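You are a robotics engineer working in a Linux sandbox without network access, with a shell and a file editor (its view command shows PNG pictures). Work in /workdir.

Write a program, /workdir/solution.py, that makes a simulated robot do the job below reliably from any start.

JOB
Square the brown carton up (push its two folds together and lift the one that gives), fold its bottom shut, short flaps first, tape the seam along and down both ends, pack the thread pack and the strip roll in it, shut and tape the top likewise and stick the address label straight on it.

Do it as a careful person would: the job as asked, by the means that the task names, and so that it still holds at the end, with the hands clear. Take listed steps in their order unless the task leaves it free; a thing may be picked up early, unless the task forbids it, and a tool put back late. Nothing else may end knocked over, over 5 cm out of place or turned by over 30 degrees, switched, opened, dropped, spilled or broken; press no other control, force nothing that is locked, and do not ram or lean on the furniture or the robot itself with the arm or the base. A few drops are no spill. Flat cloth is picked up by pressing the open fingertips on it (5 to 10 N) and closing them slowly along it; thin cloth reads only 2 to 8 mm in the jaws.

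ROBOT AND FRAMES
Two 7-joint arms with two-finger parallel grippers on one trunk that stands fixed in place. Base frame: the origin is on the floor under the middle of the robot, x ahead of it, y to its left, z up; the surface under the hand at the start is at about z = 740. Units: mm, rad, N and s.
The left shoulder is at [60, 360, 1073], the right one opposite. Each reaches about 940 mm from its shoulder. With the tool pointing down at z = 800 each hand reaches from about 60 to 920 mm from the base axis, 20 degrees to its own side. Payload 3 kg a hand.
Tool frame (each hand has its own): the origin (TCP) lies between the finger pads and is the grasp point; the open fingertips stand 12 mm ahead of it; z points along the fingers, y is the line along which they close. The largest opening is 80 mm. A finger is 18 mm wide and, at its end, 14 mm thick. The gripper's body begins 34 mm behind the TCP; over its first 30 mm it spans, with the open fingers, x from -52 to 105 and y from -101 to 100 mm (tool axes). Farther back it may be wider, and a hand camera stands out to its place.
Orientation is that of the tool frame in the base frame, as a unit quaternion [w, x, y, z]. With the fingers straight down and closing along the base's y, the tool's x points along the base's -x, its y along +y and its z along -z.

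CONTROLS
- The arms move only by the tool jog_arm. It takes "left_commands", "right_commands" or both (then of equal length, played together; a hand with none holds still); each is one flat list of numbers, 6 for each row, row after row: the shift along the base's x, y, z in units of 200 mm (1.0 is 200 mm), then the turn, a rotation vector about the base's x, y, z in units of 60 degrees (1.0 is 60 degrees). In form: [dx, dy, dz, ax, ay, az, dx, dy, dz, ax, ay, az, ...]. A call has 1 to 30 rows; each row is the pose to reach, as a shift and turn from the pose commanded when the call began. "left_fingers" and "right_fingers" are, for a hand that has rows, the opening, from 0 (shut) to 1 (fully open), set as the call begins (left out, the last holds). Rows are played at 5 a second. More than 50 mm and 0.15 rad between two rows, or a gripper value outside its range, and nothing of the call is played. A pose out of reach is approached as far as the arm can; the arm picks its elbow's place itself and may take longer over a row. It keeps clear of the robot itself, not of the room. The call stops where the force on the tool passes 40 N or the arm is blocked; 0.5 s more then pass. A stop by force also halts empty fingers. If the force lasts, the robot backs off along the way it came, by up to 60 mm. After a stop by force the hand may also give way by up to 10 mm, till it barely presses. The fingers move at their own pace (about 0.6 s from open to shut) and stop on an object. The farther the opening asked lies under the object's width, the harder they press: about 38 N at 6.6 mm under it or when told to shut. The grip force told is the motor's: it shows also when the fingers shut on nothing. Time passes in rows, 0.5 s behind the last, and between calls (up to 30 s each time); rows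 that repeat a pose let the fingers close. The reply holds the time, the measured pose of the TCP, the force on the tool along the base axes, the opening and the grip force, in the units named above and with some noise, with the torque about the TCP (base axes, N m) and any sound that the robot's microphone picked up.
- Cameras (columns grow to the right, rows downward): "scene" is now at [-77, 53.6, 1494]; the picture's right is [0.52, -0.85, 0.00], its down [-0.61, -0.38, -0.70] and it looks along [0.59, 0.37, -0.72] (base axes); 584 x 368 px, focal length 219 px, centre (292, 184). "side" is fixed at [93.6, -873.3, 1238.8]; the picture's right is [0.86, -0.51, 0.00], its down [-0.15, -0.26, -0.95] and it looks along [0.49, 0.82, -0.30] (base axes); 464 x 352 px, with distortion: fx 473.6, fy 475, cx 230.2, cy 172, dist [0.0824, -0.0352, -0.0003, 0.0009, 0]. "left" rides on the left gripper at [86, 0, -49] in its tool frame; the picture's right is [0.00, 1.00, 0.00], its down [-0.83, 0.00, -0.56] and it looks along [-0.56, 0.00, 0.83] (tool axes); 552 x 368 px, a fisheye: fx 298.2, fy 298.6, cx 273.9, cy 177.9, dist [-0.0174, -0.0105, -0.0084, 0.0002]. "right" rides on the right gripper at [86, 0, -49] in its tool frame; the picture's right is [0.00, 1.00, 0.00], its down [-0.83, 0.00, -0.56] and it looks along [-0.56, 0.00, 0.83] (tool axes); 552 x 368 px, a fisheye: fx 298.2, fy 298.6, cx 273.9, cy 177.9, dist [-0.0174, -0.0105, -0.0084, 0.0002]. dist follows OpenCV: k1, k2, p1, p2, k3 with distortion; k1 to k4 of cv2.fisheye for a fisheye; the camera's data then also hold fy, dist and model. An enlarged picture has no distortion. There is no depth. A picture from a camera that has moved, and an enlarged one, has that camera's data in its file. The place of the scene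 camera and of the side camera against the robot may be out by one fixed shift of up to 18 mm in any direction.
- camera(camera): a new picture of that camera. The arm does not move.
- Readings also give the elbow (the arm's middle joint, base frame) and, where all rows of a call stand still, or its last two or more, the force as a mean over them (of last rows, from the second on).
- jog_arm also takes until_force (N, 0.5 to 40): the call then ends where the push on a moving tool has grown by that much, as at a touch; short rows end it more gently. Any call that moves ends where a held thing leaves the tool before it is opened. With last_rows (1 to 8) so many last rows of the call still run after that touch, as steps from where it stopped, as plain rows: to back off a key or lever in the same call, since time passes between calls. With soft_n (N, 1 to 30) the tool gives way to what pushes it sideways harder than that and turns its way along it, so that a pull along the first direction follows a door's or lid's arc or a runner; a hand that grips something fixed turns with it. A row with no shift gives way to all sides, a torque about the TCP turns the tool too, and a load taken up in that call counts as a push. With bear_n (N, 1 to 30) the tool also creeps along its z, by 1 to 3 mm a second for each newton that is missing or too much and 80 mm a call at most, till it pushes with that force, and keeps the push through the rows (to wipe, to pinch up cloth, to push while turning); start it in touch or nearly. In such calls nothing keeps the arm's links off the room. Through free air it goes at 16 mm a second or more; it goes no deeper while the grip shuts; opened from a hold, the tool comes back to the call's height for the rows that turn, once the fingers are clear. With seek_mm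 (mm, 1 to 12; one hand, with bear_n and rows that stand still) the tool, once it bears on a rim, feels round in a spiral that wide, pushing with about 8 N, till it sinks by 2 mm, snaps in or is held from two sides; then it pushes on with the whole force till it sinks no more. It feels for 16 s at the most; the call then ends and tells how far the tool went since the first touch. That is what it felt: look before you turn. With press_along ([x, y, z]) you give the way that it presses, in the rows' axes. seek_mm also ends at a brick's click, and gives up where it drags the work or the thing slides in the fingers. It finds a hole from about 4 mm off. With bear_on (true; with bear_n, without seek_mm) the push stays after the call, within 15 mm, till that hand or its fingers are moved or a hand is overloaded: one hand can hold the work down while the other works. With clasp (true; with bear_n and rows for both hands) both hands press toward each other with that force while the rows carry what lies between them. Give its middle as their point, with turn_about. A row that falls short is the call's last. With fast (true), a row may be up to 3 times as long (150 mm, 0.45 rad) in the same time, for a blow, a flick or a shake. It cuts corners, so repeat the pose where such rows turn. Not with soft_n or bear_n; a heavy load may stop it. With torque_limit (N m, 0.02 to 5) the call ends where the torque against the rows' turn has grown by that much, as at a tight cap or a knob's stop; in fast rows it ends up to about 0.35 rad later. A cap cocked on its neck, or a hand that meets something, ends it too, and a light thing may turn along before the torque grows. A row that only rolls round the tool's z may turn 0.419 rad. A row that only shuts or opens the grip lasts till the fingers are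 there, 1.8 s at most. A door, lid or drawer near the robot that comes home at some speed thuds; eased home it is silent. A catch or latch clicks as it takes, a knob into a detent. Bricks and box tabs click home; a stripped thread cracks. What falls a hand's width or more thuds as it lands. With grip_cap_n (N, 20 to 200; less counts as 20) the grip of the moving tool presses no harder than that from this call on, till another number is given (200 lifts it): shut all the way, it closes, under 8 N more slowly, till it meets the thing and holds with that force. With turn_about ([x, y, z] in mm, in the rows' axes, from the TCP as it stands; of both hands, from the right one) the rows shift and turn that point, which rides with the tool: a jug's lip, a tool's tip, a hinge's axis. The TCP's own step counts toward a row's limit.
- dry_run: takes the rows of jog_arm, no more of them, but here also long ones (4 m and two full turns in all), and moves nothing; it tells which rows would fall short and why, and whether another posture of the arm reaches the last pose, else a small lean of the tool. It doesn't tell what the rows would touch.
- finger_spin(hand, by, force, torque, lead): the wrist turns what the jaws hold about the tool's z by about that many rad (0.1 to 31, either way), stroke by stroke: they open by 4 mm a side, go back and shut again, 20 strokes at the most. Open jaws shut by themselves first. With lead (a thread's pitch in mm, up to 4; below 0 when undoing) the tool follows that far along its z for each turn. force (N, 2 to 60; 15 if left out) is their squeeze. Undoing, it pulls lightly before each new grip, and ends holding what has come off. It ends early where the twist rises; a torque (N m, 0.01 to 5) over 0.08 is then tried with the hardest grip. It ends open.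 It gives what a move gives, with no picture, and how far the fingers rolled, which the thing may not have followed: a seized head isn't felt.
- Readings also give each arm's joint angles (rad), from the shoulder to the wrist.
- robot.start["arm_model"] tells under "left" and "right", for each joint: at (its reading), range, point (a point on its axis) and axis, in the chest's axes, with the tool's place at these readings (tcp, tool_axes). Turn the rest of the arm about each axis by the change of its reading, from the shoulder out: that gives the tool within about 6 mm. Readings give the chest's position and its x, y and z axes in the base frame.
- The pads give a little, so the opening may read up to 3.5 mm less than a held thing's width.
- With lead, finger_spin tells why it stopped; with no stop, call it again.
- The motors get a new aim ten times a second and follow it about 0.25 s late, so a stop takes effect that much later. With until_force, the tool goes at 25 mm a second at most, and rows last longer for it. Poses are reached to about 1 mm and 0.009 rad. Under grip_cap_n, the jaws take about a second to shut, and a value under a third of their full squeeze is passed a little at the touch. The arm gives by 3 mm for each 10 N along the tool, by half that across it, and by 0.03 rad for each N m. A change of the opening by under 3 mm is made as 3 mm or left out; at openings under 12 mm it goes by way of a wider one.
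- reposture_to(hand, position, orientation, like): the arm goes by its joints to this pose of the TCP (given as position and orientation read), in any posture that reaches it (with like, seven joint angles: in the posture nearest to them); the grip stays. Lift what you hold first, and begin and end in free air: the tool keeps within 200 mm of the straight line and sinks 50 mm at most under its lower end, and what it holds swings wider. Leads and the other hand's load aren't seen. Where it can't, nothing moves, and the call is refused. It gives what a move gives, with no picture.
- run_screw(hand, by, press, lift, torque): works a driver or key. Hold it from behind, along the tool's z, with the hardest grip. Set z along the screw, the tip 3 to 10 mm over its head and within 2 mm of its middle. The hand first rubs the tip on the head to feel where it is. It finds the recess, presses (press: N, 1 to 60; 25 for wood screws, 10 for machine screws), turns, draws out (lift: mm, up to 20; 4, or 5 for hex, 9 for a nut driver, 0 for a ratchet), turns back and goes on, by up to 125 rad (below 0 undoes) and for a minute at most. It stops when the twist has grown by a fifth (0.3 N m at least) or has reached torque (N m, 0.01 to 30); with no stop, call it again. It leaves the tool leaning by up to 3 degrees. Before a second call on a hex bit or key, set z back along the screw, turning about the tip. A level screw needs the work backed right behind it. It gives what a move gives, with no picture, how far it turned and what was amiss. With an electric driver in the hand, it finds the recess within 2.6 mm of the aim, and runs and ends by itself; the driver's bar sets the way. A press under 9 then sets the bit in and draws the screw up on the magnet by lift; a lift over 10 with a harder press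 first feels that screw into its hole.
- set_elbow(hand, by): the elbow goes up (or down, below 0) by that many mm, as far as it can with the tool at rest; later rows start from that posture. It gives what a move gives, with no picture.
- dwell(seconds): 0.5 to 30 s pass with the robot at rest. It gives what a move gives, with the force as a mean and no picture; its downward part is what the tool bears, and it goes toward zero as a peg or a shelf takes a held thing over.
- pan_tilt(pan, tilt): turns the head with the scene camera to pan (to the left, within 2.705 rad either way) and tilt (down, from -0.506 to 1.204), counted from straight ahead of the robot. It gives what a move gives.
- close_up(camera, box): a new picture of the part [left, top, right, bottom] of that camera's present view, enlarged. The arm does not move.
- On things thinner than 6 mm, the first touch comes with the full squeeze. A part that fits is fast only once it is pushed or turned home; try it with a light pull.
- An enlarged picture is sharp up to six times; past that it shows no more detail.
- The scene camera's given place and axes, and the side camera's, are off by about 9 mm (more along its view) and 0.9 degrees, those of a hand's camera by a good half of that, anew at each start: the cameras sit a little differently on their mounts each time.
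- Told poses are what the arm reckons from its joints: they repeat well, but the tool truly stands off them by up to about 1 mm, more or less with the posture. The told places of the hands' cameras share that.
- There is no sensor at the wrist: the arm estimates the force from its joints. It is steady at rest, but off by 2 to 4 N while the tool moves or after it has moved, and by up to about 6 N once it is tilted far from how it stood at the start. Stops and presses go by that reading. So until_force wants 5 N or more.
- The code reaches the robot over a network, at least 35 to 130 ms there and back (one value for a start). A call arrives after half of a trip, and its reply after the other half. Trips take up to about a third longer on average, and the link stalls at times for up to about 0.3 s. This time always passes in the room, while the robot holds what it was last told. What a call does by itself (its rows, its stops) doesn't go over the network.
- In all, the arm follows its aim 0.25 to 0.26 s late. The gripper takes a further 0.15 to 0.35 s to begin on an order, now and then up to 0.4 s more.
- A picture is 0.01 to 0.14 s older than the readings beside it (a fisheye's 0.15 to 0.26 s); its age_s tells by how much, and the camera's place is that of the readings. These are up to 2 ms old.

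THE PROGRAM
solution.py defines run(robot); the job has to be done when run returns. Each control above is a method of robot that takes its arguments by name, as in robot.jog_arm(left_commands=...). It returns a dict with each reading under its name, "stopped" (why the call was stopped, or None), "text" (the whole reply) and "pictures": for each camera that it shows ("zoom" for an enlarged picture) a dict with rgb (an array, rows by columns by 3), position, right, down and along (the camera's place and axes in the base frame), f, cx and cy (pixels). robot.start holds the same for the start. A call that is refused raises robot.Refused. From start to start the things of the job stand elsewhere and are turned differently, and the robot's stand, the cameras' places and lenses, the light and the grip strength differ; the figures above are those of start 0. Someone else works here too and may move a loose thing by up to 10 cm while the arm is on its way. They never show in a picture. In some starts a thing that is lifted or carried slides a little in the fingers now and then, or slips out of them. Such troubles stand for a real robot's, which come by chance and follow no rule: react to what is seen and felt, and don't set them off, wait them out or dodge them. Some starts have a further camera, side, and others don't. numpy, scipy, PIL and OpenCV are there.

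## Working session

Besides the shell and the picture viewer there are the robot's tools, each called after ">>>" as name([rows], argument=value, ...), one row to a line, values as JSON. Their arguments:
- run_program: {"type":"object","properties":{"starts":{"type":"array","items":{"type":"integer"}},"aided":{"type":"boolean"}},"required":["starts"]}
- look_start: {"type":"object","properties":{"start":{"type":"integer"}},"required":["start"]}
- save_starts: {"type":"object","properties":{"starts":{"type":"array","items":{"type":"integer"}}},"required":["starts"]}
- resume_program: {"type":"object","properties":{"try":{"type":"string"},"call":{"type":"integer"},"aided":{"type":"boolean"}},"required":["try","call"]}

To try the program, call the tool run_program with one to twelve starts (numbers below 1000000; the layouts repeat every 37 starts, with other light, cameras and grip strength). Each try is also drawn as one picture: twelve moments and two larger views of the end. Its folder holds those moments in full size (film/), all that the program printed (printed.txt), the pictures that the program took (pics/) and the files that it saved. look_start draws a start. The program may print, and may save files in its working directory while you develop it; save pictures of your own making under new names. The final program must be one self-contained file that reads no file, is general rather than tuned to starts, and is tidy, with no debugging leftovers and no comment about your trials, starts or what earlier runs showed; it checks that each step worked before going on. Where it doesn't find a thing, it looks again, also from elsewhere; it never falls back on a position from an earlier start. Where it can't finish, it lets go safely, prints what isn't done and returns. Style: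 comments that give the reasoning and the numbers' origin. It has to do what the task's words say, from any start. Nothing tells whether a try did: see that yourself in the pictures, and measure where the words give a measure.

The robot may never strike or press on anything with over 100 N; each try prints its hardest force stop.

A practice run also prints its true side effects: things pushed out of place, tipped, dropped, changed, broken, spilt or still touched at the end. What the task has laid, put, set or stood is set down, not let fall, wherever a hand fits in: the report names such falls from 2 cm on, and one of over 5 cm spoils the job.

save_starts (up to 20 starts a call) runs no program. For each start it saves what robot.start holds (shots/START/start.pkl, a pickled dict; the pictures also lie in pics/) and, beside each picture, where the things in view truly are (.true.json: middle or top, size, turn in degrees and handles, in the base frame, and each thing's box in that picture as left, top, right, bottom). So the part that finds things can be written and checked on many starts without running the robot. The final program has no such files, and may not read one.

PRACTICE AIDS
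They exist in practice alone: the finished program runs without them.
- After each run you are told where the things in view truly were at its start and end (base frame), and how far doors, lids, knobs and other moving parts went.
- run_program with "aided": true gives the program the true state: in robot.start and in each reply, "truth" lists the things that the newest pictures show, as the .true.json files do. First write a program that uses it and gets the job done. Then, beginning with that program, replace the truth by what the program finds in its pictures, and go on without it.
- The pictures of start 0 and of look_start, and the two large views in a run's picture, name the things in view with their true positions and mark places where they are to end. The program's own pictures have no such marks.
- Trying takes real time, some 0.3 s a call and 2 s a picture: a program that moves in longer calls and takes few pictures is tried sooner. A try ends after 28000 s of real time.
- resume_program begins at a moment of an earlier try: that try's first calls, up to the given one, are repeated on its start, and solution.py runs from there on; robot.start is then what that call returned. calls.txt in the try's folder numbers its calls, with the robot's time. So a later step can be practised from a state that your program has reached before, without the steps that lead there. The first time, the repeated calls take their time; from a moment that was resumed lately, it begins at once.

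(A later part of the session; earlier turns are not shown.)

>>> run_program(starts=[1003,1004,1007,1017,1020,1023,2001,2000,2008,2011,2016,2024])

```text
start 1003: the program ran to its end; ended at 1212 s after 639 calls; force stops 0; side effects: none; picture: runs/120_start1003/film.png
truly, at the start (base frame, mm): brown carton middle [634.0, 28.0, 742.0], turned -112.0 degrees; thread pack middle [641.0, 269.0, 765.0], turned 51.0 degrees; brown carton inside top [597.0, 42.0, 813.0], turned -112.0 degrees; strip roll middle [637.0, 410.0, 765.0], turned -19.0 degrees; address label middle [779.0, 258.0, 815.0], turned -86.0 degrees; brown carton back bottom flap middle [507.0, -72.0, 751.0], turned to 0.0 degrees (shut 90.0, open 0.0); brown carton right bottom flap middle [499.0, -102.0, 744.0], turned to -0.0 degrees (shut 90.0, open 0.0); brown carton back wall middle [582.0, -102.0, 751.0], turned to 178.0 degrees (shut 90.0, open 0.0); brown carton front bottom flap middle [558.0, 58.0, 742.0], turned to 0.0 degrees (shut 90.0, open 0.0); brown carton back top flap middle [658.0, -132.0, 751.0], turned to 0.0 degrees (shut 90.0, open 0.0); brown carton left bottom flap middle [573.0, 84.0, 748.0], turned to 0.0 degrees (shut 90.0, open 0.0); brown carton left wall middle [645.0, 56.0, 748.0], turned to 2.0 degrees (shut 90.0, open 0.0); brown carton front top flap middle [710.0, -2.0, 742.0], turned to 0.0 degrees (shut 90.0, open 0.0); brown carton left top flap middle [717.0, 27.0, 748.0], turned to 0.0 degrees (shut 90.0, open 0.0); label feeder middle [805.0, 260.0, 777.0], turned -86.0 degrees
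truly, at the end (base frame, mm): brown carton middle [450.0, 135.0, 787.0], turned 0.0 degrees; thread pack middle [492.0, 76.0, 772.0], turned 0.0 degrees; brown carton inside top [451.0, 64.0, 748.0], turned 0.0 degrees; strip roll middle [408.0, 52.0, 772.0], turned 175.0 degrees; address label middle [442.0, 92.0, 835.0], turned -89.0 degrees; brown carton front top flap middle [451.0, 100.0, 833.0], turned to 90.3 degrees (shut 90.0, open 0.0); brown carton left top flap middle [386.0, 64.0, 829.0], turned to 89.9 degrees (shut 90.0, open 0.0); brown carton right top flap middle [518.0, 63.0, 829.0], turned to 89.9 degrees (shut 90.0, open 0.0); brown carton back top flap middle [454.0, 27.0, 833.0], turned to 90.2 degrees (shut 90.0, open 0.0); brown carton left wall middle [350.0, 63.0, 787.0], turned to 88.8 degrees (shut 90.0, open 0.0); brown carton front bottom flap middle [451.0, 100.0, 742.0], turned to 90.0 degrees (shut 90.0, open 0.0); red tape gun middle [695.0, -383.0, 769.0], turned 36.0 degrees; brown carton left bottom flap middle [386.0, 64.0, 745.0], turned to 89.7 degrees (shut 90.0, open 0.0)
truly, parts that move: brown carton back bottom flap turns from 90 (shut) to 0 (open) degrees: 0 at the start, -0.2 to 90.5 on the way, 90 at the end; brown carton right bottom flap turns from 90 (shut) to 0 (open) degrees: -0 at the start, -0 to 165.9 on the way, 89.9 at the end; brown carton back wall turns from 90 (shut) to 0 (open) degrees: 178 at the start, 45.4 to 178 on the way, 91.2 at the end; brown carton front bottom flap turns from 90 (shut) to 0 (open) degrees: 0 at the start, 0 to 90.5 on the way, 90 at the end; brown carton back top flap turns from 90 (shut) to 0 (open) degrees: 0 at the start, -98.1 to 90.3 on the way, 90.2 at the end; brown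 carton left bottom flap turns from 90 (shut) to 0 (open) degrees: 0 at the start, 0 to 164.5 on the way, 89.7 at the end; brown carton left wall turns from 90 (shut) to 0 (open) degrees: 2 at the start, 2 to 134.6 on the way, 88.8 at the end; brown carton front top flap turns from 90 (shut) to 0 (open) degrees: 0 at the start, -97.6 to 90.3 on the way, 90.3 at the end
                                                                                                                                                                                                                                                                                                                                                                                                                                                                                                                                                                                                                                                                                                                                                                                                                                                                                                                                                                                                                                                                                                                                                                                                                                                                                                                                                                                                                                                                                                                                                                                                                                                                                                                                                                                                                                                                                                                                                                                                                                                                                                            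                                                                                                                                                                                                                                                                                                                                                                                                                                                                       END @ 639 ey 361

start 1004: the program ran to its end; ended at 1473 s after 775 calls; force stops 0; side effects: none; picture: runs/120_start1004/film.png
truly, at the start (base frame, mm): brown carton middle [635.0, 34.0, 742.0], turned -87.0 degrees; thread pack middle [660.0, 242.0, 765.0], turned -135.0 degrees; brown carton inside top [595.0, 32.0, 813.0], turned -87.0 degrees; strip roll middle [649.0, 352.0, 765.0], turned -31.0 degrees; address label middle [835.0, 250.0, 815.0], turned -98.0 degrees; brown carton back wall middle [643.0, -106.0, 751.0], turned to 178.0 degrees (shut 90.0, open 0.0); brown carton back bottom flap middle [562.0, -111.0, 751.0], turned to 0.0 degrees (shut 90.0, open 0.0); brown carton right wall middle [644.0, -136.0, 744.0], turned to 2.0 degrees (shut 90.0, open 0.0); brown carton right bottom flap middle [567.0, -140.0, 744.0], turned to -0.0 degrees (shut 90.0, open 0.0); brown carton back top flap middle [724.0, -101.0, 751.0], turned to 0.0 degrees (shut 90.0, open 0.0); brown carton right top flap middle [722.0, -132.0, 744.0], turned to -0.0 degrees (shut 90.0, open 0.0); red tape gun middle [636.0, -409.0, 769.0], turned 35.0 degrees; brown carton front bottom flap middle [554.0, 29.0, 742.0], turned to 0.0 degrees (shut 90.0, open 0.0); brown carton left wall middle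 [633.0, 64.0, 748.0], turned to 2.0 degrees (shut 90.0, open 0.0); brown carton left bottom flap middle [556.0, 59.0, 748.0], turned to 0.0 degrees (shut 90.0, open 0.0); brown carton front top flap middle [716.0, 38.0, 742.0], turned to 0.0 degrees (shut 90.0, open 0.0)
truly, at the end (base frame, mm): brown carton middle [443.0, 134.0, 787.0], turned 1.0 degrees; thread pack middle [485.0, 74.0, 772.0], turned -179.0 degrees; brown carton inside top [444.0, 62.0, 748.0], turned 1.0 degrees; strip roll middle [402.0, 51.0, 772.0], turned 176.0 degrees; address label middle [429.0, 92.0, 835.0], turned -90.0 degrees; brown carton front top flap middle [443.0, 98.0, 833.0], turned to 90.3 degrees (shut 90.0, open 0.0); brown carton left top flap middle [379.0, 61.0, 829.0], turned to 89.9 degrees (shut 90.0, open 0.0); red tape gun middle [637.0, -408.0, 769.0], turned 35.0 degrees; brown carton right top flap middle [511.0, 62.0, 829.0], turned to 89.9 degrees (shut 90.0, open 0.0); brown carton back top flap middle [446.0, 26.0, 833.0], turned to 90.2 degrees (shut 90.0, open 0.0); brown carton left wall middle [343.0, 60.0, 787.0], turned to 89.3 degrees (shut 90.0, open 0.0); brown carton front bottom flap middle [443.0, 98.0, 742.0], turned to 90.0 degrees (shut 90.0, open 0.0); brown carton right wall middle [547.0, 63.0, 787.0], turned to 89.3 degrees (shut 90.0, open 0.0); brown carton left bottom flap middle [379.0, 61.0, 745.0], turned to 89.7 degrees (shut 90.0, open 0.0)
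truly, parts that move: brown carton back wall turns from 90 (shut) to 0 (open) degrees: 178 at the start, 45.6 to 178 on the way, 90.7 at the end; brown carton back bottom flap turns from 90 (shut) to 0 (open) degrees: 0 at the start, -0.2 to 90.7 on the way, 90 at the end; brown carton right wall turns from 90 (shut) to 0 (open) degrees: 2 at the start, 2 to 134.5 on the way, 89.3 at the end; brown carton right bottom flap turns from 90 (shut) to 0 (open) degrees: -0 at the start, -0 to 169.4 on the way, 89.7 at the end; brown carton back top flap turns from 90 (shut) to 0 (open) degrees: 0 at the start, -97.5 to 90.3 on the way, 90.2 at the end; brown carton right top flap turns from 90 (shut) to 0 (open) degrees: -0 at the start, -0 to 114.4 on the way, 89.9 at the end; brown carton front bottom flap turns from 90 (shut) to 0 (open) degrees: 0 at the start, 0 to 90.6 on the way, 90 at the end; brown carton left wall turns from 90 (shut) to 0 (open) degrees: 2 at the start, 2 to 134.4 on the way, 89.3 at the end
                                                                                                                                                                                                                                                                                                                                                                                                                                                                                                                                                                                                                                                                                                                                                                                                                                                                                                                                                                                                                                                                                                                                                                                                                                                                                                                                                                                                                         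                                                                                                                                                                                                                                                                                                                                                                                                                                                                                                                                                                                                                                                                                                                                                                                                                                                                                                                                                                                                                                                                                                                                                          END @ 775 ey 361

start 1007: the program ran to its end; ended at 1172 s after 609 calls; force stops 0; side effects: none; picture: runs/120_start1007/film.png
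truly, at the start (base frame, mm): brown carton middle [690.0, -12.0, 742.0], turned -82.0 degrees; thread pack middle [696.0, 313.0, 765.0], turned -117.0 degrees; brown carton inside top [650.0, -17.0, 813.0], turned -82.0 degrees; strip roll middle [648.0, 175.0, 765.0], turned -115.0 degrees; address label middle [846.0, 242.0, 815.0], turned -95.0 degrees; brown carton back bottom flap middle [629.0, -162.0, 751.0], turned to 0.0 degrees (shut 90.0, open 0.0); brown carton right bottom flap middle [637.0, -191.0, 744.0], turned to -0.0 degrees (shut 90.0, open 0.0); brown carton back wall middle [710.0, -150.0, 751.0], turned to 178.0 degrees (shut 90.0, open 0.0); brown carton right wall middle [714.0, -180.0, 744.0], turned to 2.0 degrees (shut 90.0, open 0.0); brown carton front bottom flap middle [609.0, -23.0, 742.0], turned to 0.0 degrees (shut 90.0, open 0.0); brown carton left bottom flap middle [609.0, 7.0, 748.0], turned to 0.0 degrees (shut 90.0, open 0.0); brown carton back top flap middle [790.0, -138.0, 751.0], turned to 0.0 degrees (shut 90.0, open 0.0); red tape gun middle [732.0, -389.0, 769.0], turned 0.0 degrees; brown carton left wall middle [685.0, 18.0, 748.0], turned to 2.0 degrees (shut 90.0, open 0.0); brown carton front top flap middle [770.0, 0.0, 742.0], turned to 0.0 degrees (shut 90.0, open 0.0); brown carton left top flap middle [762.0, 29.0, 748.0], turned to 0.0 degrees (shut 90.0, open 0.0)
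truly, at the end (base frame, mm): brown carton middle [448.0, 133.0, 787.0], turned 0.0 degrees; thread pack middle [489.0, 72.0, 772.0], turned 180.0 degrees; brown carton inside top [447.0, 62.0, 748.0], turned 0.0 degrees; strip roll middle [407.0, 51.0, 772.0], turned 49.0 degrees; address label middle [431.0, 92.0, 835.0], turned -91.0 degrees; brown carton front top flap middle [448.0, 98.0, 833.0], turned to 90.3 degrees (shut 90.0, open 0.0); brown carton left top flap middle [382.0, 62.0, 829.0], turned to 89.9 degrees (shut 90.0, open 0.0); brown carton right top flap middle [515.0, 61.0, 829.0], turned to 89.9 degrees (shut 90.0, open 0.0); brown carton back top flap middle [449.0, 25.0, 833.0], turned to 90.2 degrees (shut 90.0, open 0.0); brown carton left wall middle [347.0, 62.0, 787.0], turned to 89.1 degrees (shut 90.0, open 0.0); brown carton front bottom flap middle [448.0, 98.0, 742.0], turned to 90.0 degrees (shut 90.0, open 0.0); brown carton right wall middle [550.0, 61.0, 787.0], turned to 89.1 degrees (shut 90.0, open 0.0); brown carton left bottom flap middle [382.0, 62.0, 745.0], turned to 89.7 degrees (shut 90.0, open 0.0)
truly, parts that move: brown carton back bottom flap turns from 90 (shut) to 0 (open) degrees: 0 at the start, -0.1 to 90.5 on the way, 90 at the end; brown carton right bottom flap turns from 90 (shut) to 0 (open) degrees: -0 at the start, -0 to 162.7 on the way, 89.7 at the end; brown carton back wall turns from 90 (shut) to 0 (open) degrees: 178 at the start, 46.1 to 178 on the way, 90.9 at the end; brown carton right wall turns from 90 (shut) to 0 (open) degrees: 2 at the start, 2 to 133.9 on the way, 89.1 at the end; brown carton front bottom flap turns from 90 (shut) to 0 (open) degrees: 0 at the start, 0 to 90.5 on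 the way, 90 at the end; brown carton left bottom flap turns from 90 (shut) to 0 (open) degrees: 0 at the start, 0 to 169.2 on the way, 89.7 at the end; brown carton back top flap turns from 90 (shut) to 0 (open) degrees: 0 at the start, -98.2 to 90.3 on the way, 90.2 at the end; brown carton left wall turns from 90 (shut) to 0 (open) degrees: 2 at the start, 2 to 133.9 on the way, 89.1 at the end
                                                                                                                                                                                                                                                                                                                                                                                                                                                                                                                                                                                                                                                                                                                                                                                                                                                                                                                                                                                                                                                                                                                                                                                                                                                                                                                                                                                                                                                                                                                                                                                                                                                                                                                                                                                                                                                                                                                                                                                                                                                                               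                                                                                                                                                                                                                                                                                                                                                                                                                                                                                                    END @ 609 ey 360

start 1017: the program ran to its end; ended at 1239 s after 641 calls; force stops 0; side effects: none; picture: runs/120_start1017/film.png
truly, at the start (base frame, mm): brown carton middle [674.0, 71.0, 742.0], turned -91.0 degrees; thread pack middle [402.0, 239.0, 765.0], turned -134.0 degrees; brown carton inside top [635.0, 72.0, 813.0], turned -91.0 degrees; strip roll middle [729.0, 448.0, 765.0], turned -15.0 degrees; address label middle [711.0, 310.0, 815.0], turned -98.0 degrees; brown carton back wall middle [671.0, -69.0, 751.0], turned to 178.0 degrees (shut 90.0, open 0.0); brown carton back top flap middle [752.0, -71.0, 751.0], turned to 0.0 degrees (shut 90.0, open 0.0); brown carton right wall middle [670.0, -99.0, 744.0], turned to 2.0 degrees (shut 90.0, open 0.0); brown carton right top flap middle [748.0, -101.0, 744.0], turned to -0.0 degrees (shut 90.0, open 0.0); brown carton back bottom flap middle [590.0, -67.0, 751.0], turned to 0.0 degrees (shut 90.0, open 0.0); brown carton right bottom flap middle [593.0, -97.0, 744.0], turned to -0.0 degrees (shut 90.0, open 0.0); brown carton front top flap middle [756.0, 69.0, 742.0], turned to 0.0 degrees (shut 90.0, open 0.0); brown carton left wall middle [675.0, 101.0, 748.0], turned to 2.0 degrees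 (shut 90.0, open 0.0); brown carton left top flap middle [753.0, 99.0, 748.0], turned to 0.0 degrees (shut 90.0, open 0.0); brown carton front bottom flap middle [593.0, 73.0, 742.0], turned to 0.0 degrees (shut 90.0, open 0.0); brown carton left bottom flap middle [598.0, 103.0, 748.0], turned to 0.0 degrees (shut 90.0, open 0.0)
truly, at the end (base frame, mm): brown carton middle [449.0, 132.0, 787.0], turned 0.0 degrees; thread pack middle [490.0, 73.0, 772.0], turned -179.0 degrees; brown carton inside top [450.0, 60.0, 748.0], turned 0.0 degrees; strip roll middle [407.0, 49.0, 773.0], turned 176.0 degrees; address label middle [435.0, 90.0, 835.0], turned -90.0 degrees; brown carton front top flap middle [450.0, 96.0, 833.0], turned to 90.2 degrees (shut 90.0, open 0.0); brown carton left top flap middle [384.0, 60.0, 829.0], turned to 89.9 degrees (shut 90.0, open 0.0); brown carton right top flap middle [516.0, 60.0, 829.0], turned to 89.9 degrees (shut 90.0, open 0.0); brown carton back top flap middle [450.0, 24.0, 833.0], turned to 90.2 degrees (shut 90.0, open 0.0); brown carton left wall middle [348.0, 60.0, 787.0], turned to 89.7 degrees (shut 90.0, open 0.0); orange border strip middle [612.0, -510.0, 751.0], turned -91.0 degrees; brown carton front bottom flap middle [450.0, 96.0, 742.0], turned to 90.0 degrees (shut 90.0, open 0.0); brown carton right wall middle [552.0, 61.0, 787.0], turned to 89.7 degrees (shut 90.0, open 0.0); brown carton left bottom flap middle [384.0, 60.0, 745.0], turned to 89.7 degrees (shut 90.0, open 0.0)
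truly, parts that move: brown carton back wall turns from 90 (shut) to 0 (open) degrees: 178 at the start, 45.8 to 178 on the way, 90.3 at the end; brown carton back top flap turns from 90 (shut) to 0 (open) degrees: 0 at the start, -97.5 to 90.3 on the way, 90.2 at the end; brown carton right wall turns from 90 (shut) to 0 (open) degrees: 2 at the start, 2 to 134.2 on the way, 89.7 at the end; brown carton right top flap turns from 90 (shut) to 0 (open) degrees: -0 at the start, -0 to 111.2 on the way, 89.9 at the end; brown carton back bottom flap turns from 90 (shut) to 0 (open) degrees: 0 at the start, -0.1 to 90.4 on the way, 90 at the end; brown carton right bottom flap turns from 90 (shut) to 0 (open) degrees: -0 at the start, -0 to 159.9 on the way, 89.7 at the end; brown carton front top flap turns from 90 (shut) to 0 (open) degrees: 0 at the start, -97.6 to 90.3 on the way, 90.2 at the end; brown carton left wall turns from 90 (shut) to 0 (open) degrees: 2 at the start, 2 to 134.2 on the way, 89.7 at the end
                                                                                                                                                                                                                                                                                                                                                                                                                                                                                                                                                                                                                                                                                                                                                                                                                                                                                                                                                                                                                                                                                                                                                                                                                                                                                                                                                                                                                      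                                                                                                                                                                                                                                                                                                                                                                                                                                                                                                                                                                                                                                                                                                                                                                                                                                                                                                                                                                                                                                                                                                                                                             END @ 641 ey 360

start 1020: the program ran to its end; ended at 1270 s after 668 calls; force stops 0; side effects: none; picture: runs/120_start1020/film.png
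truly, at the start (base frame, mm): thread pack middle [664.0, 250.0, 765.0], turned -151.0 degrees; brown carton inside top [515.0, -1.0, 813.0], turned 169.0 degrees; strip roll middle [603.0, 389.0, 765.0], turned 79.0 degrees; address label middle [816.0, 273.0, 815.0], turned -96.0 degrees; brown carton left wall middle [537.0, -45.0, 748.0], turned to 2.0 degrees (shut 90.0, open 0.0); brown carton left top flap middle [523.0, -121.0, 748.0], turned to 0.0 degrees (shut 90.0, open 0.0); brown carton front top flap middle [492.0, -119.0, 742.0], turned to 0.0 degrees (shut 90.0, open 0.0); brown carton left bottom flap middle [552.0, 31.0, 748.0], turned to 0.0 degrees (shut 90.0, open 0.0); brown carton back wall middle [370.0, -13.0, 751.0], turned to 178.0 degrees (shut 90.0, open 0.0); brown carton front bottom flap middle [523.0, 40.0, 742.0], turned to 0.0 degrees (shut 90.0, open 0.0); brown carton back top flap middle [355.0, -92.0, 751.0], turned to 0.0 degrees (shut 90.0, open 0.0); brown carton back bottom flap middle [386.0, 67.0, 751.0], turned to 0.0 degrees (shut 90.0, open 0.0); brown carton right top flap middle [326.0, -83.0, 744.0], turned to -0.0 degrees (shut 90.0, open 0.0); brown carton right bottom flap middle [356.0, 69.0, 744.0], turned to -0.0 degrees (shut 90.0, open 0.0)
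truly, at the end (base frame, mm): brown carton middle [435.0, 133.0, 787.0], turned 0.0 degrees; thread pack middle [478.0, 72.0, 772.0], turned 180.0 degrees; brown carton inside top [436.0, 61.0, 748.0], turned 0.0 degrees; strip roll middle [393.0, 50.0, 772.0], turned -85.0 degrees; address label middle [425.0, 92.0, 835.0], turned -89.0 degrees; brown carton front top flap middle [436.0, 97.0, 833.0], turned to 90.3 degrees (shut 90.0, open 0.0); brown carton left top flap middle [370.0, 61.0, 829.0], turned to 89.9 degrees (shut 90.0, open 0.0); brown carton right top flap middle [503.0, 61.0, 829.0], turned to 89.9 degrees (shut 90.0, open 0.0); brown carton back top flap middle [438.0, 25.0, 833.0], turned to 90.2 degrees (shut 90.0, open 0.0); brown carton left wall middle [335.0, 60.0, 787.0], turned to 89.4 degrees (shut 90.0, open 0.0); brown carton front bottom flap middle [436.0, 97.0, 742.0], turned to 90.0 degrees (shut 90.0, open 0.0); brown carton right wall middle [539.0, 62.0, 787.0], turned to 89.4 degrees (shut 90.0, open 0.0); brown carton left bottom flap middle [370.0, 61.0, 745.0], turned to 89.7 degrees (shut 90.0, open 0.0)
truly, parts that move: brown carton left wall turns from 90 (shut) to 0 (open) degrees: 2 at the start, 2 to 134.3 on the way, 89.4 at the end; brown carton left top flap turns from 90 (shut) to 0 (open) degrees: 0 at the start, 0 to 108.6 on the way, 89.9 at the end; brown carton front top flap turns from 90 (shut) to 0 (open) degrees: 0 at the start, -99.1 to 90.3 on the way, 90.3 at the end; brown carton left bottom flap turns from 90 (shut) to 0 (open) degrees: 0 at the start, 0 to 168.8 on the way, 89.7 at the end; brown carton back wall turns from 90 (shut) to 0 (open) degrees: 178 at the start, 45.7 to 178 on the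 way, 90.6 at the end; brown carton front bottom flap turns from 90 (shut) to 0 (open) degrees: 0 at the start, 0 to 90.5 on the way, 90 at the end; brown carton back top flap turns from 90 (shut) to 0 (open) degrees: 0 at the start, -98 to 90.3 on the way, 90.2 at the end; brown carton back bottom flap turns from 90 (shut) to 0 (open) degrees: 0 at the start, 0 to 90.5 on the way, 90 at the end
                                                                                                                                                                                                                                                                                                                                                                                                                                                                                                                                                                                                                                                                                                                                                                                                                                                                                                                                                                                                                                                                                                                                                                                                                                                                                                                                                                                                                                                                                                                                                                                                                                                                                                                                                                                                                                                                                                                                                                                                                                                                                 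                                                                                                                                                                                                                                                                                                                                                                                                                                                                                                  END @ 668 ey 360

start 1023: the program ran to its end; ended at 1149 s after 615 calls; force stops 0; side effects: swap carton front top is still touched; picture: runs/120_start1023/film.png
truly, at the start (base frame, mm): brown carton middle [671.0, 47.0, 742.0], turned -82.0 degrees; thread pack middle [504.0, 389.0, 765.0], turned 107.0 degrees; brown carton inside top [632.0, 42.0, 813.0], turned -82.0 degrees; strip roll middle [456.0, 222.0, 765.0], turned 135.0 degrees; address label middle [706.0, 319.0, 815.0], turned -66.0 degrees; label feeder middle [730.0, 329.0, 777.0], turned -66.0 degrees; brown carton front bottom flap middle [590.0, 36.0, 742.0], turned to 0.0 degrees (shut 90.0, open 0.0); brown carton left bottom flap middle [590.0, 66.0, 748.0], turned to 0.0 degrees (shut 90.0, open 0.0); brown carton back bottom flap middle [610.0, -103.0, 751.0], turned to 0.0 degrees (shut 90.0, open 0.0); brown carton right bottom flap middle [618.0, -132.0, 744.0], turned to -0.0 degrees (shut 90.0, open 0.0); brown carton left wall middle [666.0, 77.0, 748.0], turned to 2.0 degrees (shut 90.0, open 0.0); brown carton back wall middle [691.0, -91.0, 751.0], turned to 178.0 degrees (shut 90.0, open 0.0); brown carton right wall middle [695.0, -121.0, 744.0], turned to 2.0 degrees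 (shut 90.0, open 0.0)
truly, at the end (base frame, mm): brown carton middle [504.0, 158.0, 770.0], turned -26.0 degrees; thread pack middle [525.0, 120.0, 777.0], turned -26.0 degrees; brown carton inside top [471.0, 90.0, 801.0], turned -26.0 degrees; strip roll middle [566.0, 255.0, 765.0], turned 61.0 degrees; address label middle [706.0, 319.0, 815.0], turned -66.0 degrees; brown carton front top flap middle [535.0, 222.0, 795.0], turned to -42.8 degrees (shut 90.0, open 0.0); brown carton right top flap middle [604.0, 127.0, 874.0], turned to -1.4 degrees (shut 90.0, open 0.0); brown carton left top flap middle [420.0, 216.0, 874.0], turned to 0.2 degrees (shut 90.0, open 0.0); brown carton front bottom flap middle [479.0, 106.0, 770.0], turned to 90.3 degrees (shut 90.0, open 0.0); brown carton right wall middle [577.0, 73.0, 826.0], turned to 89.4 degrees (shut 90.0, open 0.0); label feeder middle [730.0, 329.0, 777.0], turned -66.0 degrees; brown carton left wall middle [394.0, 162.0, 826.0], turned to 89.4 degrees (shut 90.0, open 0.0); brown carton right bottom flap middle [530.0, 59.0, 800.0], turned to 90.0 degrees (shut 90.0, open 0.0); brown carton left bottom flap middle [411.0, 117.0, 800.0], turned to 90.1 degrees (shut 90.0, open 0.0); brown carton back wall middle [466.0, 77.0, 882.0], turned to 90.6 degrees (shut 90.0, open 0.0); brown carton back bottom flap middle [460.0, 65.0, 826.0], turned to 90.3 degrees (shut 90.0, open 0.0)
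truly, parts that move: brown carton front bottom flap turns from 90 (shut) to 0 (open) degrees: 0 at the start, 0 to 90.5 on the way, 90.3 at the end; brown carton left bottom flap turns from 90 (shut) to 0 (open) degrees: 0 at the start, 0 to 164.1 on the way, 90.1 at the end; brown carton back bottom flap turns from 90 (shut) to 0 (open) degrees: 0 at the start, 0 to 90.5 on the way, 90.3 at the end; brown carton right bottom flap turns from 90 (shut) to 0 (open) degrees: -0 at the start, -0 to 165.4 on the way, 90 at the end; brown carton left wall turns from 90 (shut) to 0 (open) degrees: 2 at the start, 2 to 134.6 on the way, 89.4 at the end; brown carton back wall turns from 90 (shut) to 0 (open) degrees: 178 at the start, 45.4 to 178 on the way, 90.6 at the end; brown carton right wall turns from 90 (shut) to 0 (open) degrees: 2 at the start, 2 to 134.6 on the way, 89.4 at the end; brown carton back top flap turns from 90 (shut) to 0 (open) degrees: 0 at the start, -97.8 to 1.1 on the way, -52.3 at the end
                                                                                                                                                                                                                                                                                                                                                                                                                                                                                                                                                                                                                                                                                                                                                                                                                                                                                                                                                                                                                                                                                                                                                                                                                                                                                                                                                                                                                          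                                                                                                                                                                                                                                                                                                                                                                                                                                                                                                                                                                                                                                                                                                                                                                                                                                                                                                                                                                                                                                                                                                                                                         END @ 615 ey 370

start 2001: the program ran to its end; ended at 1302 s after 656 calls; force stops 0; side effects: none; picture: runs/120_start2001/film.png
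truly, at the start (base frame, mm): brown carton middle [644.0, 91.0, 742.0], turned -67.0 degrees; thread pack middle [578.0, 353.0, 765.0], turned 93.0 degrees; brown carton inside top [608.0, 76.0, 813.0], turned -67.0 degrees; strip roll middle [729.0, 386.0, 765.0], turned -108.0 degrees; address label middle [921.0, 322.0, 815.0], turned -112.0 degrees; brown carton back bottom flap middle [624.0, -69.0, 751.0], turned to 0.0 degrees (shut 90.0, open 0.0); brown carton right bottom flap middle [640.0, -96.0, 744.0], turned to -0.0 degrees (shut 90.0, open 0.0); brown carton back wall middle [699.0, -38.0, 751.0], turned to 178.0 degrees (shut 90.0, open 0.0); brown carton front bottom flap middle [569.0, 59.0, 742.0], turned to 0.0 degrees (shut 90.0, open 0.0); brown carton right wall middle [711.0, -65.0, 744.0], turned to 2.0 degrees (shut 90.0, open 0.0); brown carton left bottom flap middle [561.0, 88.0, 748.0], turned to 0.0 degrees (shut 90.0, open 0.0); brown carton left wall middle [632.0, 119.0, 748.0], turned to 2.0 degrees (shut 90.0, open 0.0); brown carton back top flap middle [774.0, -6.0, 751.0], turned to 0.0 degrees (shut 90.0, open 0.0); brown carton right top flap middle [782.0, -35.0, 744.0], turned to -0.0 degrees (shut 90.0, open 0.0); red tape gun middle [716.0, -335.0, 769.0], turned 18.0 degrees; brown carton front top flap middle [719.0, 123.0, 742.0], turned to 0.0 degrees (shut 90.0, open 0.0)
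truly, at the end (base frame, mm): brown carton middle [447.0, 132.0, 787.0], turned 1.0 degrees; thread pack middle [489.0, 71.0, 772.0], turned -179.0 degrees; brown carton inside top [448.0, 60.0, 748.0], turned 1.0 degrees; strip roll middle [404.0, 48.0, 772.0], turned 88.0 degrees; address label middle [436.0, 89.0, 835.0], turned -89.0 degrees; brown carton front top flap middle [447.0, 97.0, 833.0], turned to 90.2 degrees (shut 90.0, open 0.0); brown carton left top flap middle [383.0, 60.0, 829.0], turned to 89.9 degrees (shut 90.0, open 0.0); brown carton right top flap middle [515.0, 61.0, 829.0], turned to 89.9 degrees (shut 90.0, open 0.0); brown carton back top flap middle [451.0, 24.0, 833.0], turned to 90.2 degrees (shut 90.0, open 0.0); brown carton left wall middle [347.0, 59.0, 787.0], turned to 88.9 degrees (shut 90.0, open 0.0); brown carton front bottom flap middle [447.0, 97.0, 742.0], turned to 90.0 degrees (shut 90.0, open 0.0); brown carton right wall middle [551.0, 62.0, 787.0], turned to 88.9 degrees (shut 90.0, open 0.0)
truly, parts that move: brown carton back bottom flap turns from 90 (shut) to 0 (open) degrees: 0 at the start, 0 to 90.6 on the way, 90 at the end; brown carton right bottom flap turns from 90 (shut) to 0 (open) degrees: -0 at the start, -0 to 161.7 on the way, 89.7 at the end; brown carton back wall turns from 90 (shut) to 0 (open) degrees: 178 at the start, 45.7 to 178 on the way, 91.1 at the end; brown carton front bottom flap turns from 90 (shut) to 0 (open) degrees: 0 at the start, 0 to 90.5 on the way, 90 at the end; brown carton right wall turns from 90 (shut) to 0 (open) degrees: 2 at the start, 2 to 134.3 on the way, 88.9 at the end; brown carton left bottom flap turns from 90 (shut) to 0 (open) degrees: 0 at the start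, 0 to 169.4 on the way, 89.7 at the end; brown carton left wall turns from 90 (shut) to 0 (open) degrees: 2 at the start, 2 to 134.3 on the way, 88.9 at the end; brown carton back top flap turns from 90 (shut) to 0 (open) degrees: 0 at the start, -97.9 to 90.4 on the way, 90.2 at the end
                                                                                                                                                                                                                                                                                                                                                                                                                                                                                                                                                                                                                                                                                                                                                                                                                                                                                                                                                                                                                                                                                                                                                                                                                                                                                                                                                                                                                                                                                                                                                                                                                                                                                                                                                                                                                                                                                                                                                                                                                                                                                                                                                                                              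                                                                                                                                                                                                                                                                                                                                                                                     END @ 656 ey 379

start 2000: the program ran to its end; ended at 1354 s after 715 calls; force stops 0; side effects: none; picture: runs/120_start2000/film.png
truly, at the start (base frame, mm): thread pack middle [590.0, 222.0, 765.0], turned -59.0 degrees; brown carton inside top [516.0, 46.0, 813.0], turned -129.0 degrees; strip roll middle [719.0, 98.0, 765.0], turned 25.0 degrees; address label middle [749.0, 266.0, 815.0], turned -120.0 degrees; carton leaflet middle [894.0, -76.0, 873.0], turned -90.0 degrees; brown carton left top flap middle [626.0, -4.0, 748.0], turned to 0.0 degrees (shut 90.0, open 0.0); brown carton front top flap middle [610.0, -30.0, 742.0], turned to 0.0 degrees (shut 90.0, open 0.0); brown carton back top flap middle [523.0, -139.0, 751.0], turned to 0.0 degrees (shut 90.0, open 0.0); brown carton left wall middle [566.0, 45.0, 748.0], turned to 2.0 degrees (shut 90.0, open 0.0); brown carton back wall middle [459.0, -88.0, 751.0], turned to 178.0 degrees (shut 90.0, open 0.0); brown carton left bottom flap middle [506.0, 93.0, 748.0], turned to 0.0 degrees (shut 90.0, open 0.0); red tape gun middle [768.0, -380.0, 769.0], turned -1.0 degrees; brown carton front bottom flap middle [484.0, 72.0, 742.0], turned to 0.0 degrees (shut 90.0, open 0.0); brown carton back bottom flap middle [396.0, -37.0, 751.0], turned to 0.0 degrees (shut 90.0, open 0.0); label feeder middle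 [771.0, 252.0, 777.0], turned -120.0 degrees
truly, at the end (base frame, mm): brown carton middle [450.0, 137.0, 787.0], turned 0.0 degrees; thread pack middle [490.0, 77.0, 772.0], turned 0.0 degrees; brown carton inside top [450.0, 65.0, 748.0], turned 0.0 degrees; strip roll middle [406.0, 55.0, 772.0], turned -136.0 degrees; address label middle [433.0, 97.0, 835.0], turned -90.0 degrees; brown carton front top flap middle [450.0, 101.0, 833.0], turned to 90.3 degrees (shut 90.0, open 0.0); brown carton left top flap middle [384.0, 65.0, 829.0], turned to 89.9 degrees (shut 90.0, open 0.0); brown carton right top flap middle [516.0, 64.0, 829.0], turned to 89.9 degrees (shut 90.0, open 0.0); brown carton back top flap middle [451.0, 29.0, 833.0], turned to 90.2 degrees (shut 90.0, open 0.0); brown carton left wall middle [348.0, 65.0, 787.0], turned to 89.5 degrees (shut 90.0, open 0.0); brown carton front bottom flap middle [450.0, 101.0, 742.0], turned to 90.0 degrees (shut 90.0, open 0.0); brown carton right wall middle [552.0, 64.0, 787.0], turned to 89.5 degrees (shut 90.0, open 0.0); brown carton left bottom flap middle [384.0, 65.0, 745.0], turned to 89.7 degrees (shut 90.0, open 0.0)
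truly, parts that move: brown carton left top flap turns from 90 (shut) to 0 (open) degrees: 0 at the start, 0 to 110.6 on the way, 89.9 at the end; brown carton front top flap turns from 90 (shut) to 0 (open) degrees: 0 at the start, -98.3 to 90.3 on the way, 90.3 at the end; brown carton back top flap turns from 90 (shut) to 0 (open) degrees: 0 at the start, -98.1 to 90.3 on the way, 90.2 at the end; brown carton left wall turns from 90 (shut) to 0 (open) degrees: 2 at the start, 2 to 134.2 on the way, 89.5 at the end; brown carton back wall turns from 90 (shut) to 0 (open) degrees: 178 at the start, 45.8 to 178 on the way, 90.5 at the end; brown carton left bottom flap turns from 90 (shut) to 0 (open) degrees: 0 at the start, 0 to 165 on the way, 89.7 at the end; brown carton front bottom flap turns from 90 (shut) to 0 (open) degrees: 0 at the start, 0 to 90.5 on the way, 90 at the end; brown carton back bottom flap turns from 90 (shut) to 0 (open) degrees: 0 at the start, 0 to 90.5 on the way, 90 at the end
                                                                                                                                                                                                                                                                                                                                                                                                                                                                                                                                                                                                                                                                                                                                                                                                                                                                                                                                                                                                                                                                                                                                                                                                                                                                                                                                                                                                                             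                                                                                                                                                                                                                                                                                                                                                                                                                                                                                                                                                                                                                                                                                                                                                                                                                                                                                                                                                                                                                                                                                                                                                      END @ 715 ey 362

start 2008: the program ran to its end; ended at 1481 s after 742 calls; force stops 1, the hardest at 40 N; side effects: none; picture: runs/120_start2008/film.png
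truly, at the start (base frame, mm): thread pack middle [539.0, 451.0, 765.0], turned -92.0 degrees; brown carton inside top [538.0, 153.0, 813.0], turned -98.0 degrees; strip roll middle [731.0, 447.0, 765.0], turned 112.0 degrees; address label middle [775.0, 305.0, 815.0], turned -90.0 degrees; brown carton back bottom flap middle [477.0, 21.0, 751.0], turned to 0.0 degrees (shut 90.0, open 0.0); brown carton back wall middle [557.0, 9.0, 751.0], turned to 178.0 degrees (shut 90.0, open 0.0); brown carton back top flap middle [638.0, -3.0, 751.0], turned to 0.0 degrees (shut 90.0, open 0.0); brown carton front bottom flap middle [497.0, 159.0, 742.0], turned to 0.0 degrees (shut 90.0, open 0.0); brown carton left bottom flap middle [505.0, 188.0, 748.0], turned to 0.0 degrees (shut 90.0, open 0.0); brown carton left wall middle [582.0, 177.0, 748.0], turned to 2.0 degrees (shut 90.0, open 0.0); brown carton front top flap middle [658.0, 136.0, 742.0], turned to 0.0 degrees (shut 90.0, open 0.0); brown carton left top flap middle [658.0, 166.0, 748.0], turned to 0.0 degrees (shut 90.0, open 0.0); red tape gun middle [633.0, -314.0, 769.0], turned -8.0 degrees
truly, at the end (base frame, mm): brown carton middle [448.0, 132.0, 787.0], turned 1.0 degrees; thread pack middle [490.0, 72.0, 772.0], turned -178.0 degrees; brown carton inside top [449.0, 60.0, 748.0], turned 1.0 degrees; strip roll middle [408.0, 48.0, 772.0], turned -53.0 degrees; address label middle [433.0, 90.0, 835.0], turned -89.0 degrees; brown carton front top flap middle [448.0, 96.0, 833.0], turned to 90.2 degrees (shut 90.0, open 0.0); brown carton left top flap middle [384.0, 59.0, 829.0], turned to 89.9 degrees (shut 90.0, open 0.0); brown carton right top flap middle [516.0, 61.0, 829.0], turned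 to 89.9 degrees (shut 90.0, open 0.0); red tape gun middle [633.0, -314.0, 769.0], turned -8.0 degrees; brown carton back top flap middle [451.0, 24.0, 833.0], turned to 90.2 degrees (shut 90.0, open 0.0); brown carton left wall middle [348.0, 58.0, 787.0], turned to 89.3 degrees (shut 90.0, open 0.0); brown carton front bottom flap middle [448.0, 96.0, 742.0], turned to 90.0 degrees (shut 90.0, open 0.0); orange border strip middle [612.0, -560.0, 751.0], turned -91.0 degrees; brown carton right wall middle [552.0, 62.0, 787.0], turned to 89.3 degrees (shut 90.0, open 0.0)
truly, parts that move: brown carton back bottom flap turns from 90 (shut) to 0 (open) degrees: 0 at the start, 0 to 90.5 on the way, 90 at the end; brown carton back wall turns from 90 (shut) to 0 (open) degrees: 178 at the start, 45.9 to 178 on the way, 90.7 at the end; brown carton back top flap turns from 90 (shut) to 0 (open) degrees: 0 at the start, -98 to 90.3 on the way, 90.2 at the end; brown carton front bottom flap turns from 90 (shut) to 0 (open) degrees: 0 at the start, 0 to 90.4 on the way, 90 at the end; brown carton left bottom flap turns from 90 (shut) to 0 (open) degrees: 0 at the start, 0 to 172 on the way, 89.7 at the end; brown carton left wall turns from 90 (shut) to 0 (open) degrees: 2 at the start, 2 to 134.1 on the way, 89.3 at the end; brown carton front top flap turns from 90 (shut) to 0 (open) degrees: 0 at the start, -97.6 to 90.3 on the way, 90.2 at the end; brown carton left top flap turns from 90 (shut) to 0 (open) degrees: 0 at the start, 0 to 109.9 on the way, 89.9 at the end
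                                                                                                                                                                                                                                                                                                                                                                                                                                                                                                                                                                                                                                                                                                                                                                                                                                                                                                                                                                                                                                                                                                                                                                                                                                                                                                                                                                                                                                                                                                                                                                                                                                                                                                                                                                                                                                                                                                                                                                                                                                                                                                                                                                                                                                                                                                                                                                                                                                                                                                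                                                                                   END @ 742 ey 367

start 2011: the program ran to its end; ended at 1181 s after 621 calls; force stops 0; side effects: none; picture: runs/120_start2011/film.png
truly, at the start (base frame, mm): thread pack middle [460.0, 223.0, 765.0], turned -54.0 degrees; brown carton inside top [538.0, 18.0, 813.0], turned -122.0 degrees; strip roll middle [413.0, 332.0, 765.0], turned 22.0 degrees; address label middle [726.0, 296.0, 815.0], turned -100.0 degrees; brown carton back top flap middle [566.0, -165.0, 751.0], turned to 0.0 degrees (shut 90.0, open 0.0); brown carton back wall middle [497.0, -121.0, 751.0], turned to 178.0 degrees (shut 90.0, open 0.0); brown carton right top flap middle [546.0, -188.0, 744.0], turned to -0.0 degrees (shut 90.0, open 0.0); brown carton right wall middle [481.0, -147.0, 744.0], turned to 2.0 degrees (shut 90.0, open 0.0); brown carton front top flap middle [641.0, -47.0, 742.0], turned to 0.0 degrees (shut 90.0, open 0.0); brown carton left top flap middle [653.0, -19.0, 748.0], turned to 0.0 degrees (shut 90.0, open 0.0); brown carton left wall middle [588.0, 22.0, 748.0], turned to 2.0 degrees (shut 90.0, open 0.0); brown carton back bottom flap middle [428.0, -78.0, 751.0], turned to 0.0 degrees (shut 90.0, open 0.0); brown carton right bottom flap middle [415.0, -105.0, 744.0], turned to -0.0 degrees (shut 90.0, open 0.0); carton leaflet middle [844.0, -33.0, 873.0], turned -79.0 degrees; brown carton front bottom flap middle [503.0, 40.0, 742.0], turned to 0.0 degrees (shut 90.0, open 0.0); brown carton left bottom flap middle [522.0, 64.0, 748.0], turned to 0.0 degrees (shut 90.0, open 0.0)
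truly, at the end (base frame, mm): brown carton middle [452.0, 134.0, 787.0], turned 0.0 degrees; thread pack middle [493.0, 73.0, 772.0], turned -1.0 degrees; brown carton inside top [451.0, 63.0, 748.0], turned 0.0 degrees; strip roll middle [410.0, 52.0, 772.0], turned -128.0 degrees; address label middle [438.0, 91.0, 835.0], turned -90.0 degrees; red tape gun middle [528.0, -325.0, 769.0], turned -14.0 degrees; brown carton front top flap middle [452.0, 99.0, 833.0], turned to 90.3 degrees (shut 90.0, open 0.0); brown carton left top flap middle [386.0, 63.0, 829.0], turned to 89.9 degrees (shut 90.0, open 0.0); brown carton right top flap middle [519.0, 62.0, 829.0], turned to 89.9 degrees (shut 90.0, open 0.0); brown carton back top flap middle [453.0, 26.0, 833.0], turned to 90.2 degrees (shut 90.0, open 0.0); brown carton left wall middle [351.0, 63.0, 787.0], turned to 89.1 degrees (shut 90.0, open 0.0); brown carton right wall middle [554.0, 62.0, 787.0], turned to 89.1 degrees (shut 90.0, open 0.0); orange border strip middle [562.0, -610.0, 751.0], turned -91.0 degrees; brown carton left bottom flap middle [386.0, 63.0, 745.0], turned to 89.7 degrees (shut 90.0, open 0.0)
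truly, parts that move: brown carton back top flap turns from 90 (shut) to 0 (open) degrees: 0 at the start, -97.5 to 90.3 on the way, 90.2 at the end; brown carton back wall turns from 90 (shut) to 0 (open) degrees: 178 at the start, 45.7 to 178 on the way, 90.9 at the end; brown carton right top flap turns from 90 (shut) to 0 (open) degrees: -0 at the start, -0 to 111.1 on the way, 89.9 at the end; brown carton right wall turns from 90 (shut) to 0 (open) degrees: 2 at the start, 2 to 134.3 on the way, 89.1 at the end; brown carton front top flap turns from 90 (shut) to 0 (open) degrees: 0 at the start, -97.8 to 90.3 on the way, 90.3 at the end; brown carton left top flap turns from 90 (shut) to 0 (open) degrees: 0 at the start, 0 to 111.9 on the way, 89.9 at the end; brown carton left wall turns from 90 (shut) to 0 (open) degrees: 2 at the start, 2 to 134.3 on the way, 89.1 at the end; brown carton back bottom flap turns from 90 (shut) to 0 (open) degrees: 0 at the start, -0.1 to 90.6 on the way, 90 at the end
                                                                                                                                                                                                                                                                                                                                                                                                                                                                                                                                                                                                                                                                                                                                                                                                                                                                                                                                                                                                                                                                                                                                                                                                                                                                                                                                                                                                                            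                                                                                                                                                                                                                                                                                                                                                                                                                                                                                                                                                                                                                                                                                                                                                                                                                                                                                                                                                                                                                                                                                                                                                       END @ 621 ey 361

start 2016: the program ran to its end; ended at 1337 s after 698 calls; force stops 0; side effects: none; picture: runs/120_start2016/film.png
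truly, at the start (base frame, mm): brown carton middle [674.0, 71.0, 742.0], turned -91.0 degrees; thread pack middle [402.0, 239.0, 765.0], turned -134.0 degrees; brown carton inside top [635.0, 72.0, 813.0], turned -91.0 degrees; strip roll middle [729.0, 448.0, 765.0], turned -15.0 degrees; address label middle [711.0, 310.0, 815.0], turned -98.0 degrees; brown carton back bottom flap middle [590.0, -67.0, 751.0], turned to 0.0 degrees (shut 90.0, open 0.0); brown carton back wall middle [671.0, -69.0, 751.0], turned to 178.0 degrees (shut 90.0, open 0.0); brown carton front bottom flap middle [593.0, 73.0, 742.0], turned to 0.0 degrees (shut 90.0, open 0.0); brown carton left bottom flap middle [598.0, 103.0, 748.0], turned to 0.0 degrees (shut 90.0, open 0.0); brown carton right bottom flap middle [593.0, -97.0, 744.0], turned to -0.0 degrees (shut 90.0, open 0.0); brown carton left wall middle [675.0, 101.0, 748.0], turned to 2.0 degrees (shut 90.0, open 0.0); brown carton right wall middle [670.0, -99.0, 744.0], turned to 2.0 degrees (shut 90.0, open 0.0); brown carton back top flap middle [752.0, -71.0, 751.0], turned to 0.0 degrees (shut 90.0, open 0.0); brown carton front top flap middle [756.0, 69.0, 742.0], turned to 0.0 degrees (shut 90.0, open 0.0); brown carton left top flap middle [753.0, 99.0, 748.0], turned to 0.0 degrees (shut 90.0, open 0.0); brown carton right top flap middle [748.0, -101.0, 744.0], turned to -0.0 degrees (shut 90.0, open 0.0)
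truly, at the end (base frame, mm): brown carton middle [453.0, 133.0, 787.0], turned 0.0 degrees; thread pack middle [494.0, 72.0, 772.0], turned -176.0 degrees; brown carton inside top [453.0, 61.0, 748.0], turned 0.0 degrees; strip roll middle [414.0, 51.0, 772.0], turned 174.0 degrees; address label middle [437.0, 91.0, 835.0], turned -90.0 degrees; brown carton front top flap middle [453.0, 97.0, 833.0], turned to 90.3 degrees (shut 90.0, open 0.0); brown carton left top flap middle [387.0, 62.0, 829.0], turned to 89.9 degrees (shut 90.0, open 0.0); brown carton right top flap middle [519.0, 61.0, 829.0], turned to 89.9 degrees (shut 90.0, open 0.0); brown carton back top flap middle [454.0, 25.0, 833.0], turned to 90.2 degrees (shut 90.0, open 0.0); brown carton left wall middle [351.0, 61.0, 787.0], turned to 89.5 degrees (shut 90.0, open 0.0); orange border strip middle [612.0, -510.0, 751.0], turned -91.0 degrees; brown carton front bottom flap middle [453.0, 97.0, 742.0], turned to 90.0 degrees (shut 90.0, open 0.0); brown carton right wall middle [555.0, 61.0, 787.0], turned to 89.5 degrees (shut 90.0, open 0.0); brown carton left bottom flap middle [387.0, 62.0, 745.0], turned to 89.7 degrees (shut 90.0, open 0.0)
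truly, parts that move: brown carton back bottom flap turns from 90 (shut) to 0 (open) degrees: 0 at the start, -0.2 to 90.6 on the way, 90 at the end; brown carton back wall turns from 90 (shut) to 0 (open) degrees: 178 at the start, 46 to 178 on the way, 90.5 at the end; brown carton front bottom flap turns from 90 (shut) to 0 (open) degrees: 0 at the start, 0 to 90.5 on the way, 90 at the end; brown carton left bottom flap turns from 90 (shut) to 0 (open) degrees: 0 at the start, 0 to 167.4 on the way, 89.7 at the end; brown carton right bottom flap turns from 90 (shut) to 0 (open) degrees: -0 at the start, -0 to 163.9 on the way, 89.7 at the end; brown carton left wall turns from 90 (shut) to 0 (open) degrees: 2 at the start, 2 to 134 on the way, 89.5 at the end; brown carton right wall turns from 90 (shut) to 0 (open) degrees: 2 at the start, 2 to 134 on the way, 89.5 at the end; brown carton back top flap turns from 90 (shut) to 0 (open) degrees: 0 at the start, -98 to 90.3 on the way, 90.2 at the end
                                                                                                                                                                                                                                                                                                                                                                                                                                                                                                                                                                                                                                                                                                                                                                                                                                                                                                                                                                                                                                                                                                                                                                                                                                                                                                                                                                                                                                 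                                                                                                                                                                                                                                                                                                                                                                                                                                                                                                                                                                                                                                                                                                                                                                                                                                                                                                                                                                                                                                                                                                                                                  END @ 698 ey 361

start 2024: the program ran to its end; ended at 1375 s after 729 calls; force stops 0; side effects: none; picture: runs/120_start2024/film.png
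truly, at the start (base frame, mm): thread pack middle [592.0, 269.0, 765.0], turned 63.0 degrees; brown carton inside top [530.0, 75.0, 813.0], turned -151.0 degrees; strip roll middle [412.0, 243.0, 765.0], turned -154.0 degrees; address label middle [726.0, 273.0, 815.0], turned -117.0 degrees; brown carton back top flap middle [466.0, -98.0, 751.0], turned to 0.0 degrees (shut 90.0, open 0.0); brown carton back wall middle [427.0, -27.0, 751.0], turned to 178.0 degrees (shut 90.0, open 0.0); brown carton right top flap middle [438.0, -110.0, 744.0], turned to -0.0 degrees (shut 90.0, open 0.0); brown carton right wall middle [400.0, -42.0, 744.0], turned to 2.0 degrees (shut 90.0, open 0.0); brown carton front top flap middle [588.0, -31.0, 742.0], turned to 0.0 degrees (shut 90.0, open 0.0); brown carton back bottom flap middle [387.0, 44.0, 751.0], turned to 0.0 degrees (shut 90.0, open 0.0); brown carton left top flap middle [613.0, -13.0, 748.0], turned to 0.0 degrees (shut 90.0, open 0.0); brown carton left wall middle [576.0, 55.0, 748.0], turned to 2.0 degrees (shut 90.0, open 0.0); brown carton right bottom flap middle [363.0, 26.0, 744.0], turned to -0.0 degrees (shut 90.0, open 0.0); brown carton front bottom flap middle [510.0, 111.0, 742.0], turned to 0.0 degrees (shut 90.0, open 0.0); brown carton left bottom flap middle [538.0, 123.0, 748.0], turned to 0.0 degrees (shut 90.0, open 0.0); label feeder middle [749.0, 261.0, 777.0], turned -117.0 degrees
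truly, at the end (base frame, mm): brown carton middle [450.0, 136.0, 787.0], turned 1.0 degrees; thread pack middle [493.0, 78.0, 772.0], turned 1.0 degrees; brown carton inside top [451.0, 64.0, 748.0], turned 1.0 degrees; strip roll middle [409.0, 53.0, 773.0], turned 57.0 degrees; address label middle [434.0, 96.0, 835.0], turned -89.0 degrees; brown carton front top flap middle [451.0, 100.0, 833.0], turned to 90.2 degrees (shut 90.0, open 0.0); brown carton left top flap middle [386.0, 63.0, 829.0], turned to 89.9 degrees (shut 90.0, open 0.0); brown carton right top flap middle [518.0, 65.0, 829.0], turned to 89.9 degrees (shut 90.0, open 0.0); brown carton back top flap middle [453.0, 28.0, 833.0], turned to 90.2 degrees (shut 90.0, open 0.0); brown carton left wall middle [350.0, 62.0, 787.0], turned to 89.5 degrees (shut 90.0, open 0.0); brown carton right wall middle [554.0, 66.0, 787.0], turned to 89.5 degrees (shut 90.0, open 0.0); orange border strip middle [562.0, -610.0, 751.0], turned -91.0 degrees; brown carton left bottom flap middle [386.0, 63.0, 745.0], turned to 89.7 degrees (shut 90.0, open 0.0)
truly, parts that move: brown carton back top flap turns from 90 (shut) to 0 (open) degrees: 0 at the start, -97.4 to 90.3 on the way, 90.2 at the end; brown carton back wall turns from 90 (shut) to 0 (open) degrees: 178 at the start, 45.5 to 178 on the way, 90.5 at the end; brown carton right top flap turns from 90 (shut) to 0 (open) degrees: -0 at the start, -0.1 to 114.1 on the way, 89.9 at the end; brown carton right wall turns from 90 (shut) to 0 (open) degrees: 2 at the start, 2 to 134.5 on the way, 89.5 at the end; brown carton front top flap turns from 90 (shut) to 0 (open) degrees: 0 at the start, -98.2 to 90.3 on the way, 90.2 at the end; brown carton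 back bottom flap turns from 90 (shut) to 0 (open) degrees: 0 at the start, -0.1 to 90.6 on the way, 90 at the end; brown carton left top flap turns from 90 (shut) to 0 (open) degrees: 0 at the start, 0 to 111.2 on the way, 89.9 at the end; brown carton left wall turns from 90 (shut) to 0 (open) degrees: 2 at the start, 2 to 134.5 on the way, 89.5 at the end
                                                                                                                                                                                                                                                                                                                                                                                                                                                                                                                                                                                                                                                                                                                                                                                                                                                                                                                                                                                                                                                                                                                                                                                                                                                                                                                                                                                                                                                                                                                                                                                                                                                                                                                                                                                                                                                                                                                                                                                                                                                                                                                       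                                                                                                                                                                                                                                                                                                                                                                                                                                                            END @ 729 ey 361
```

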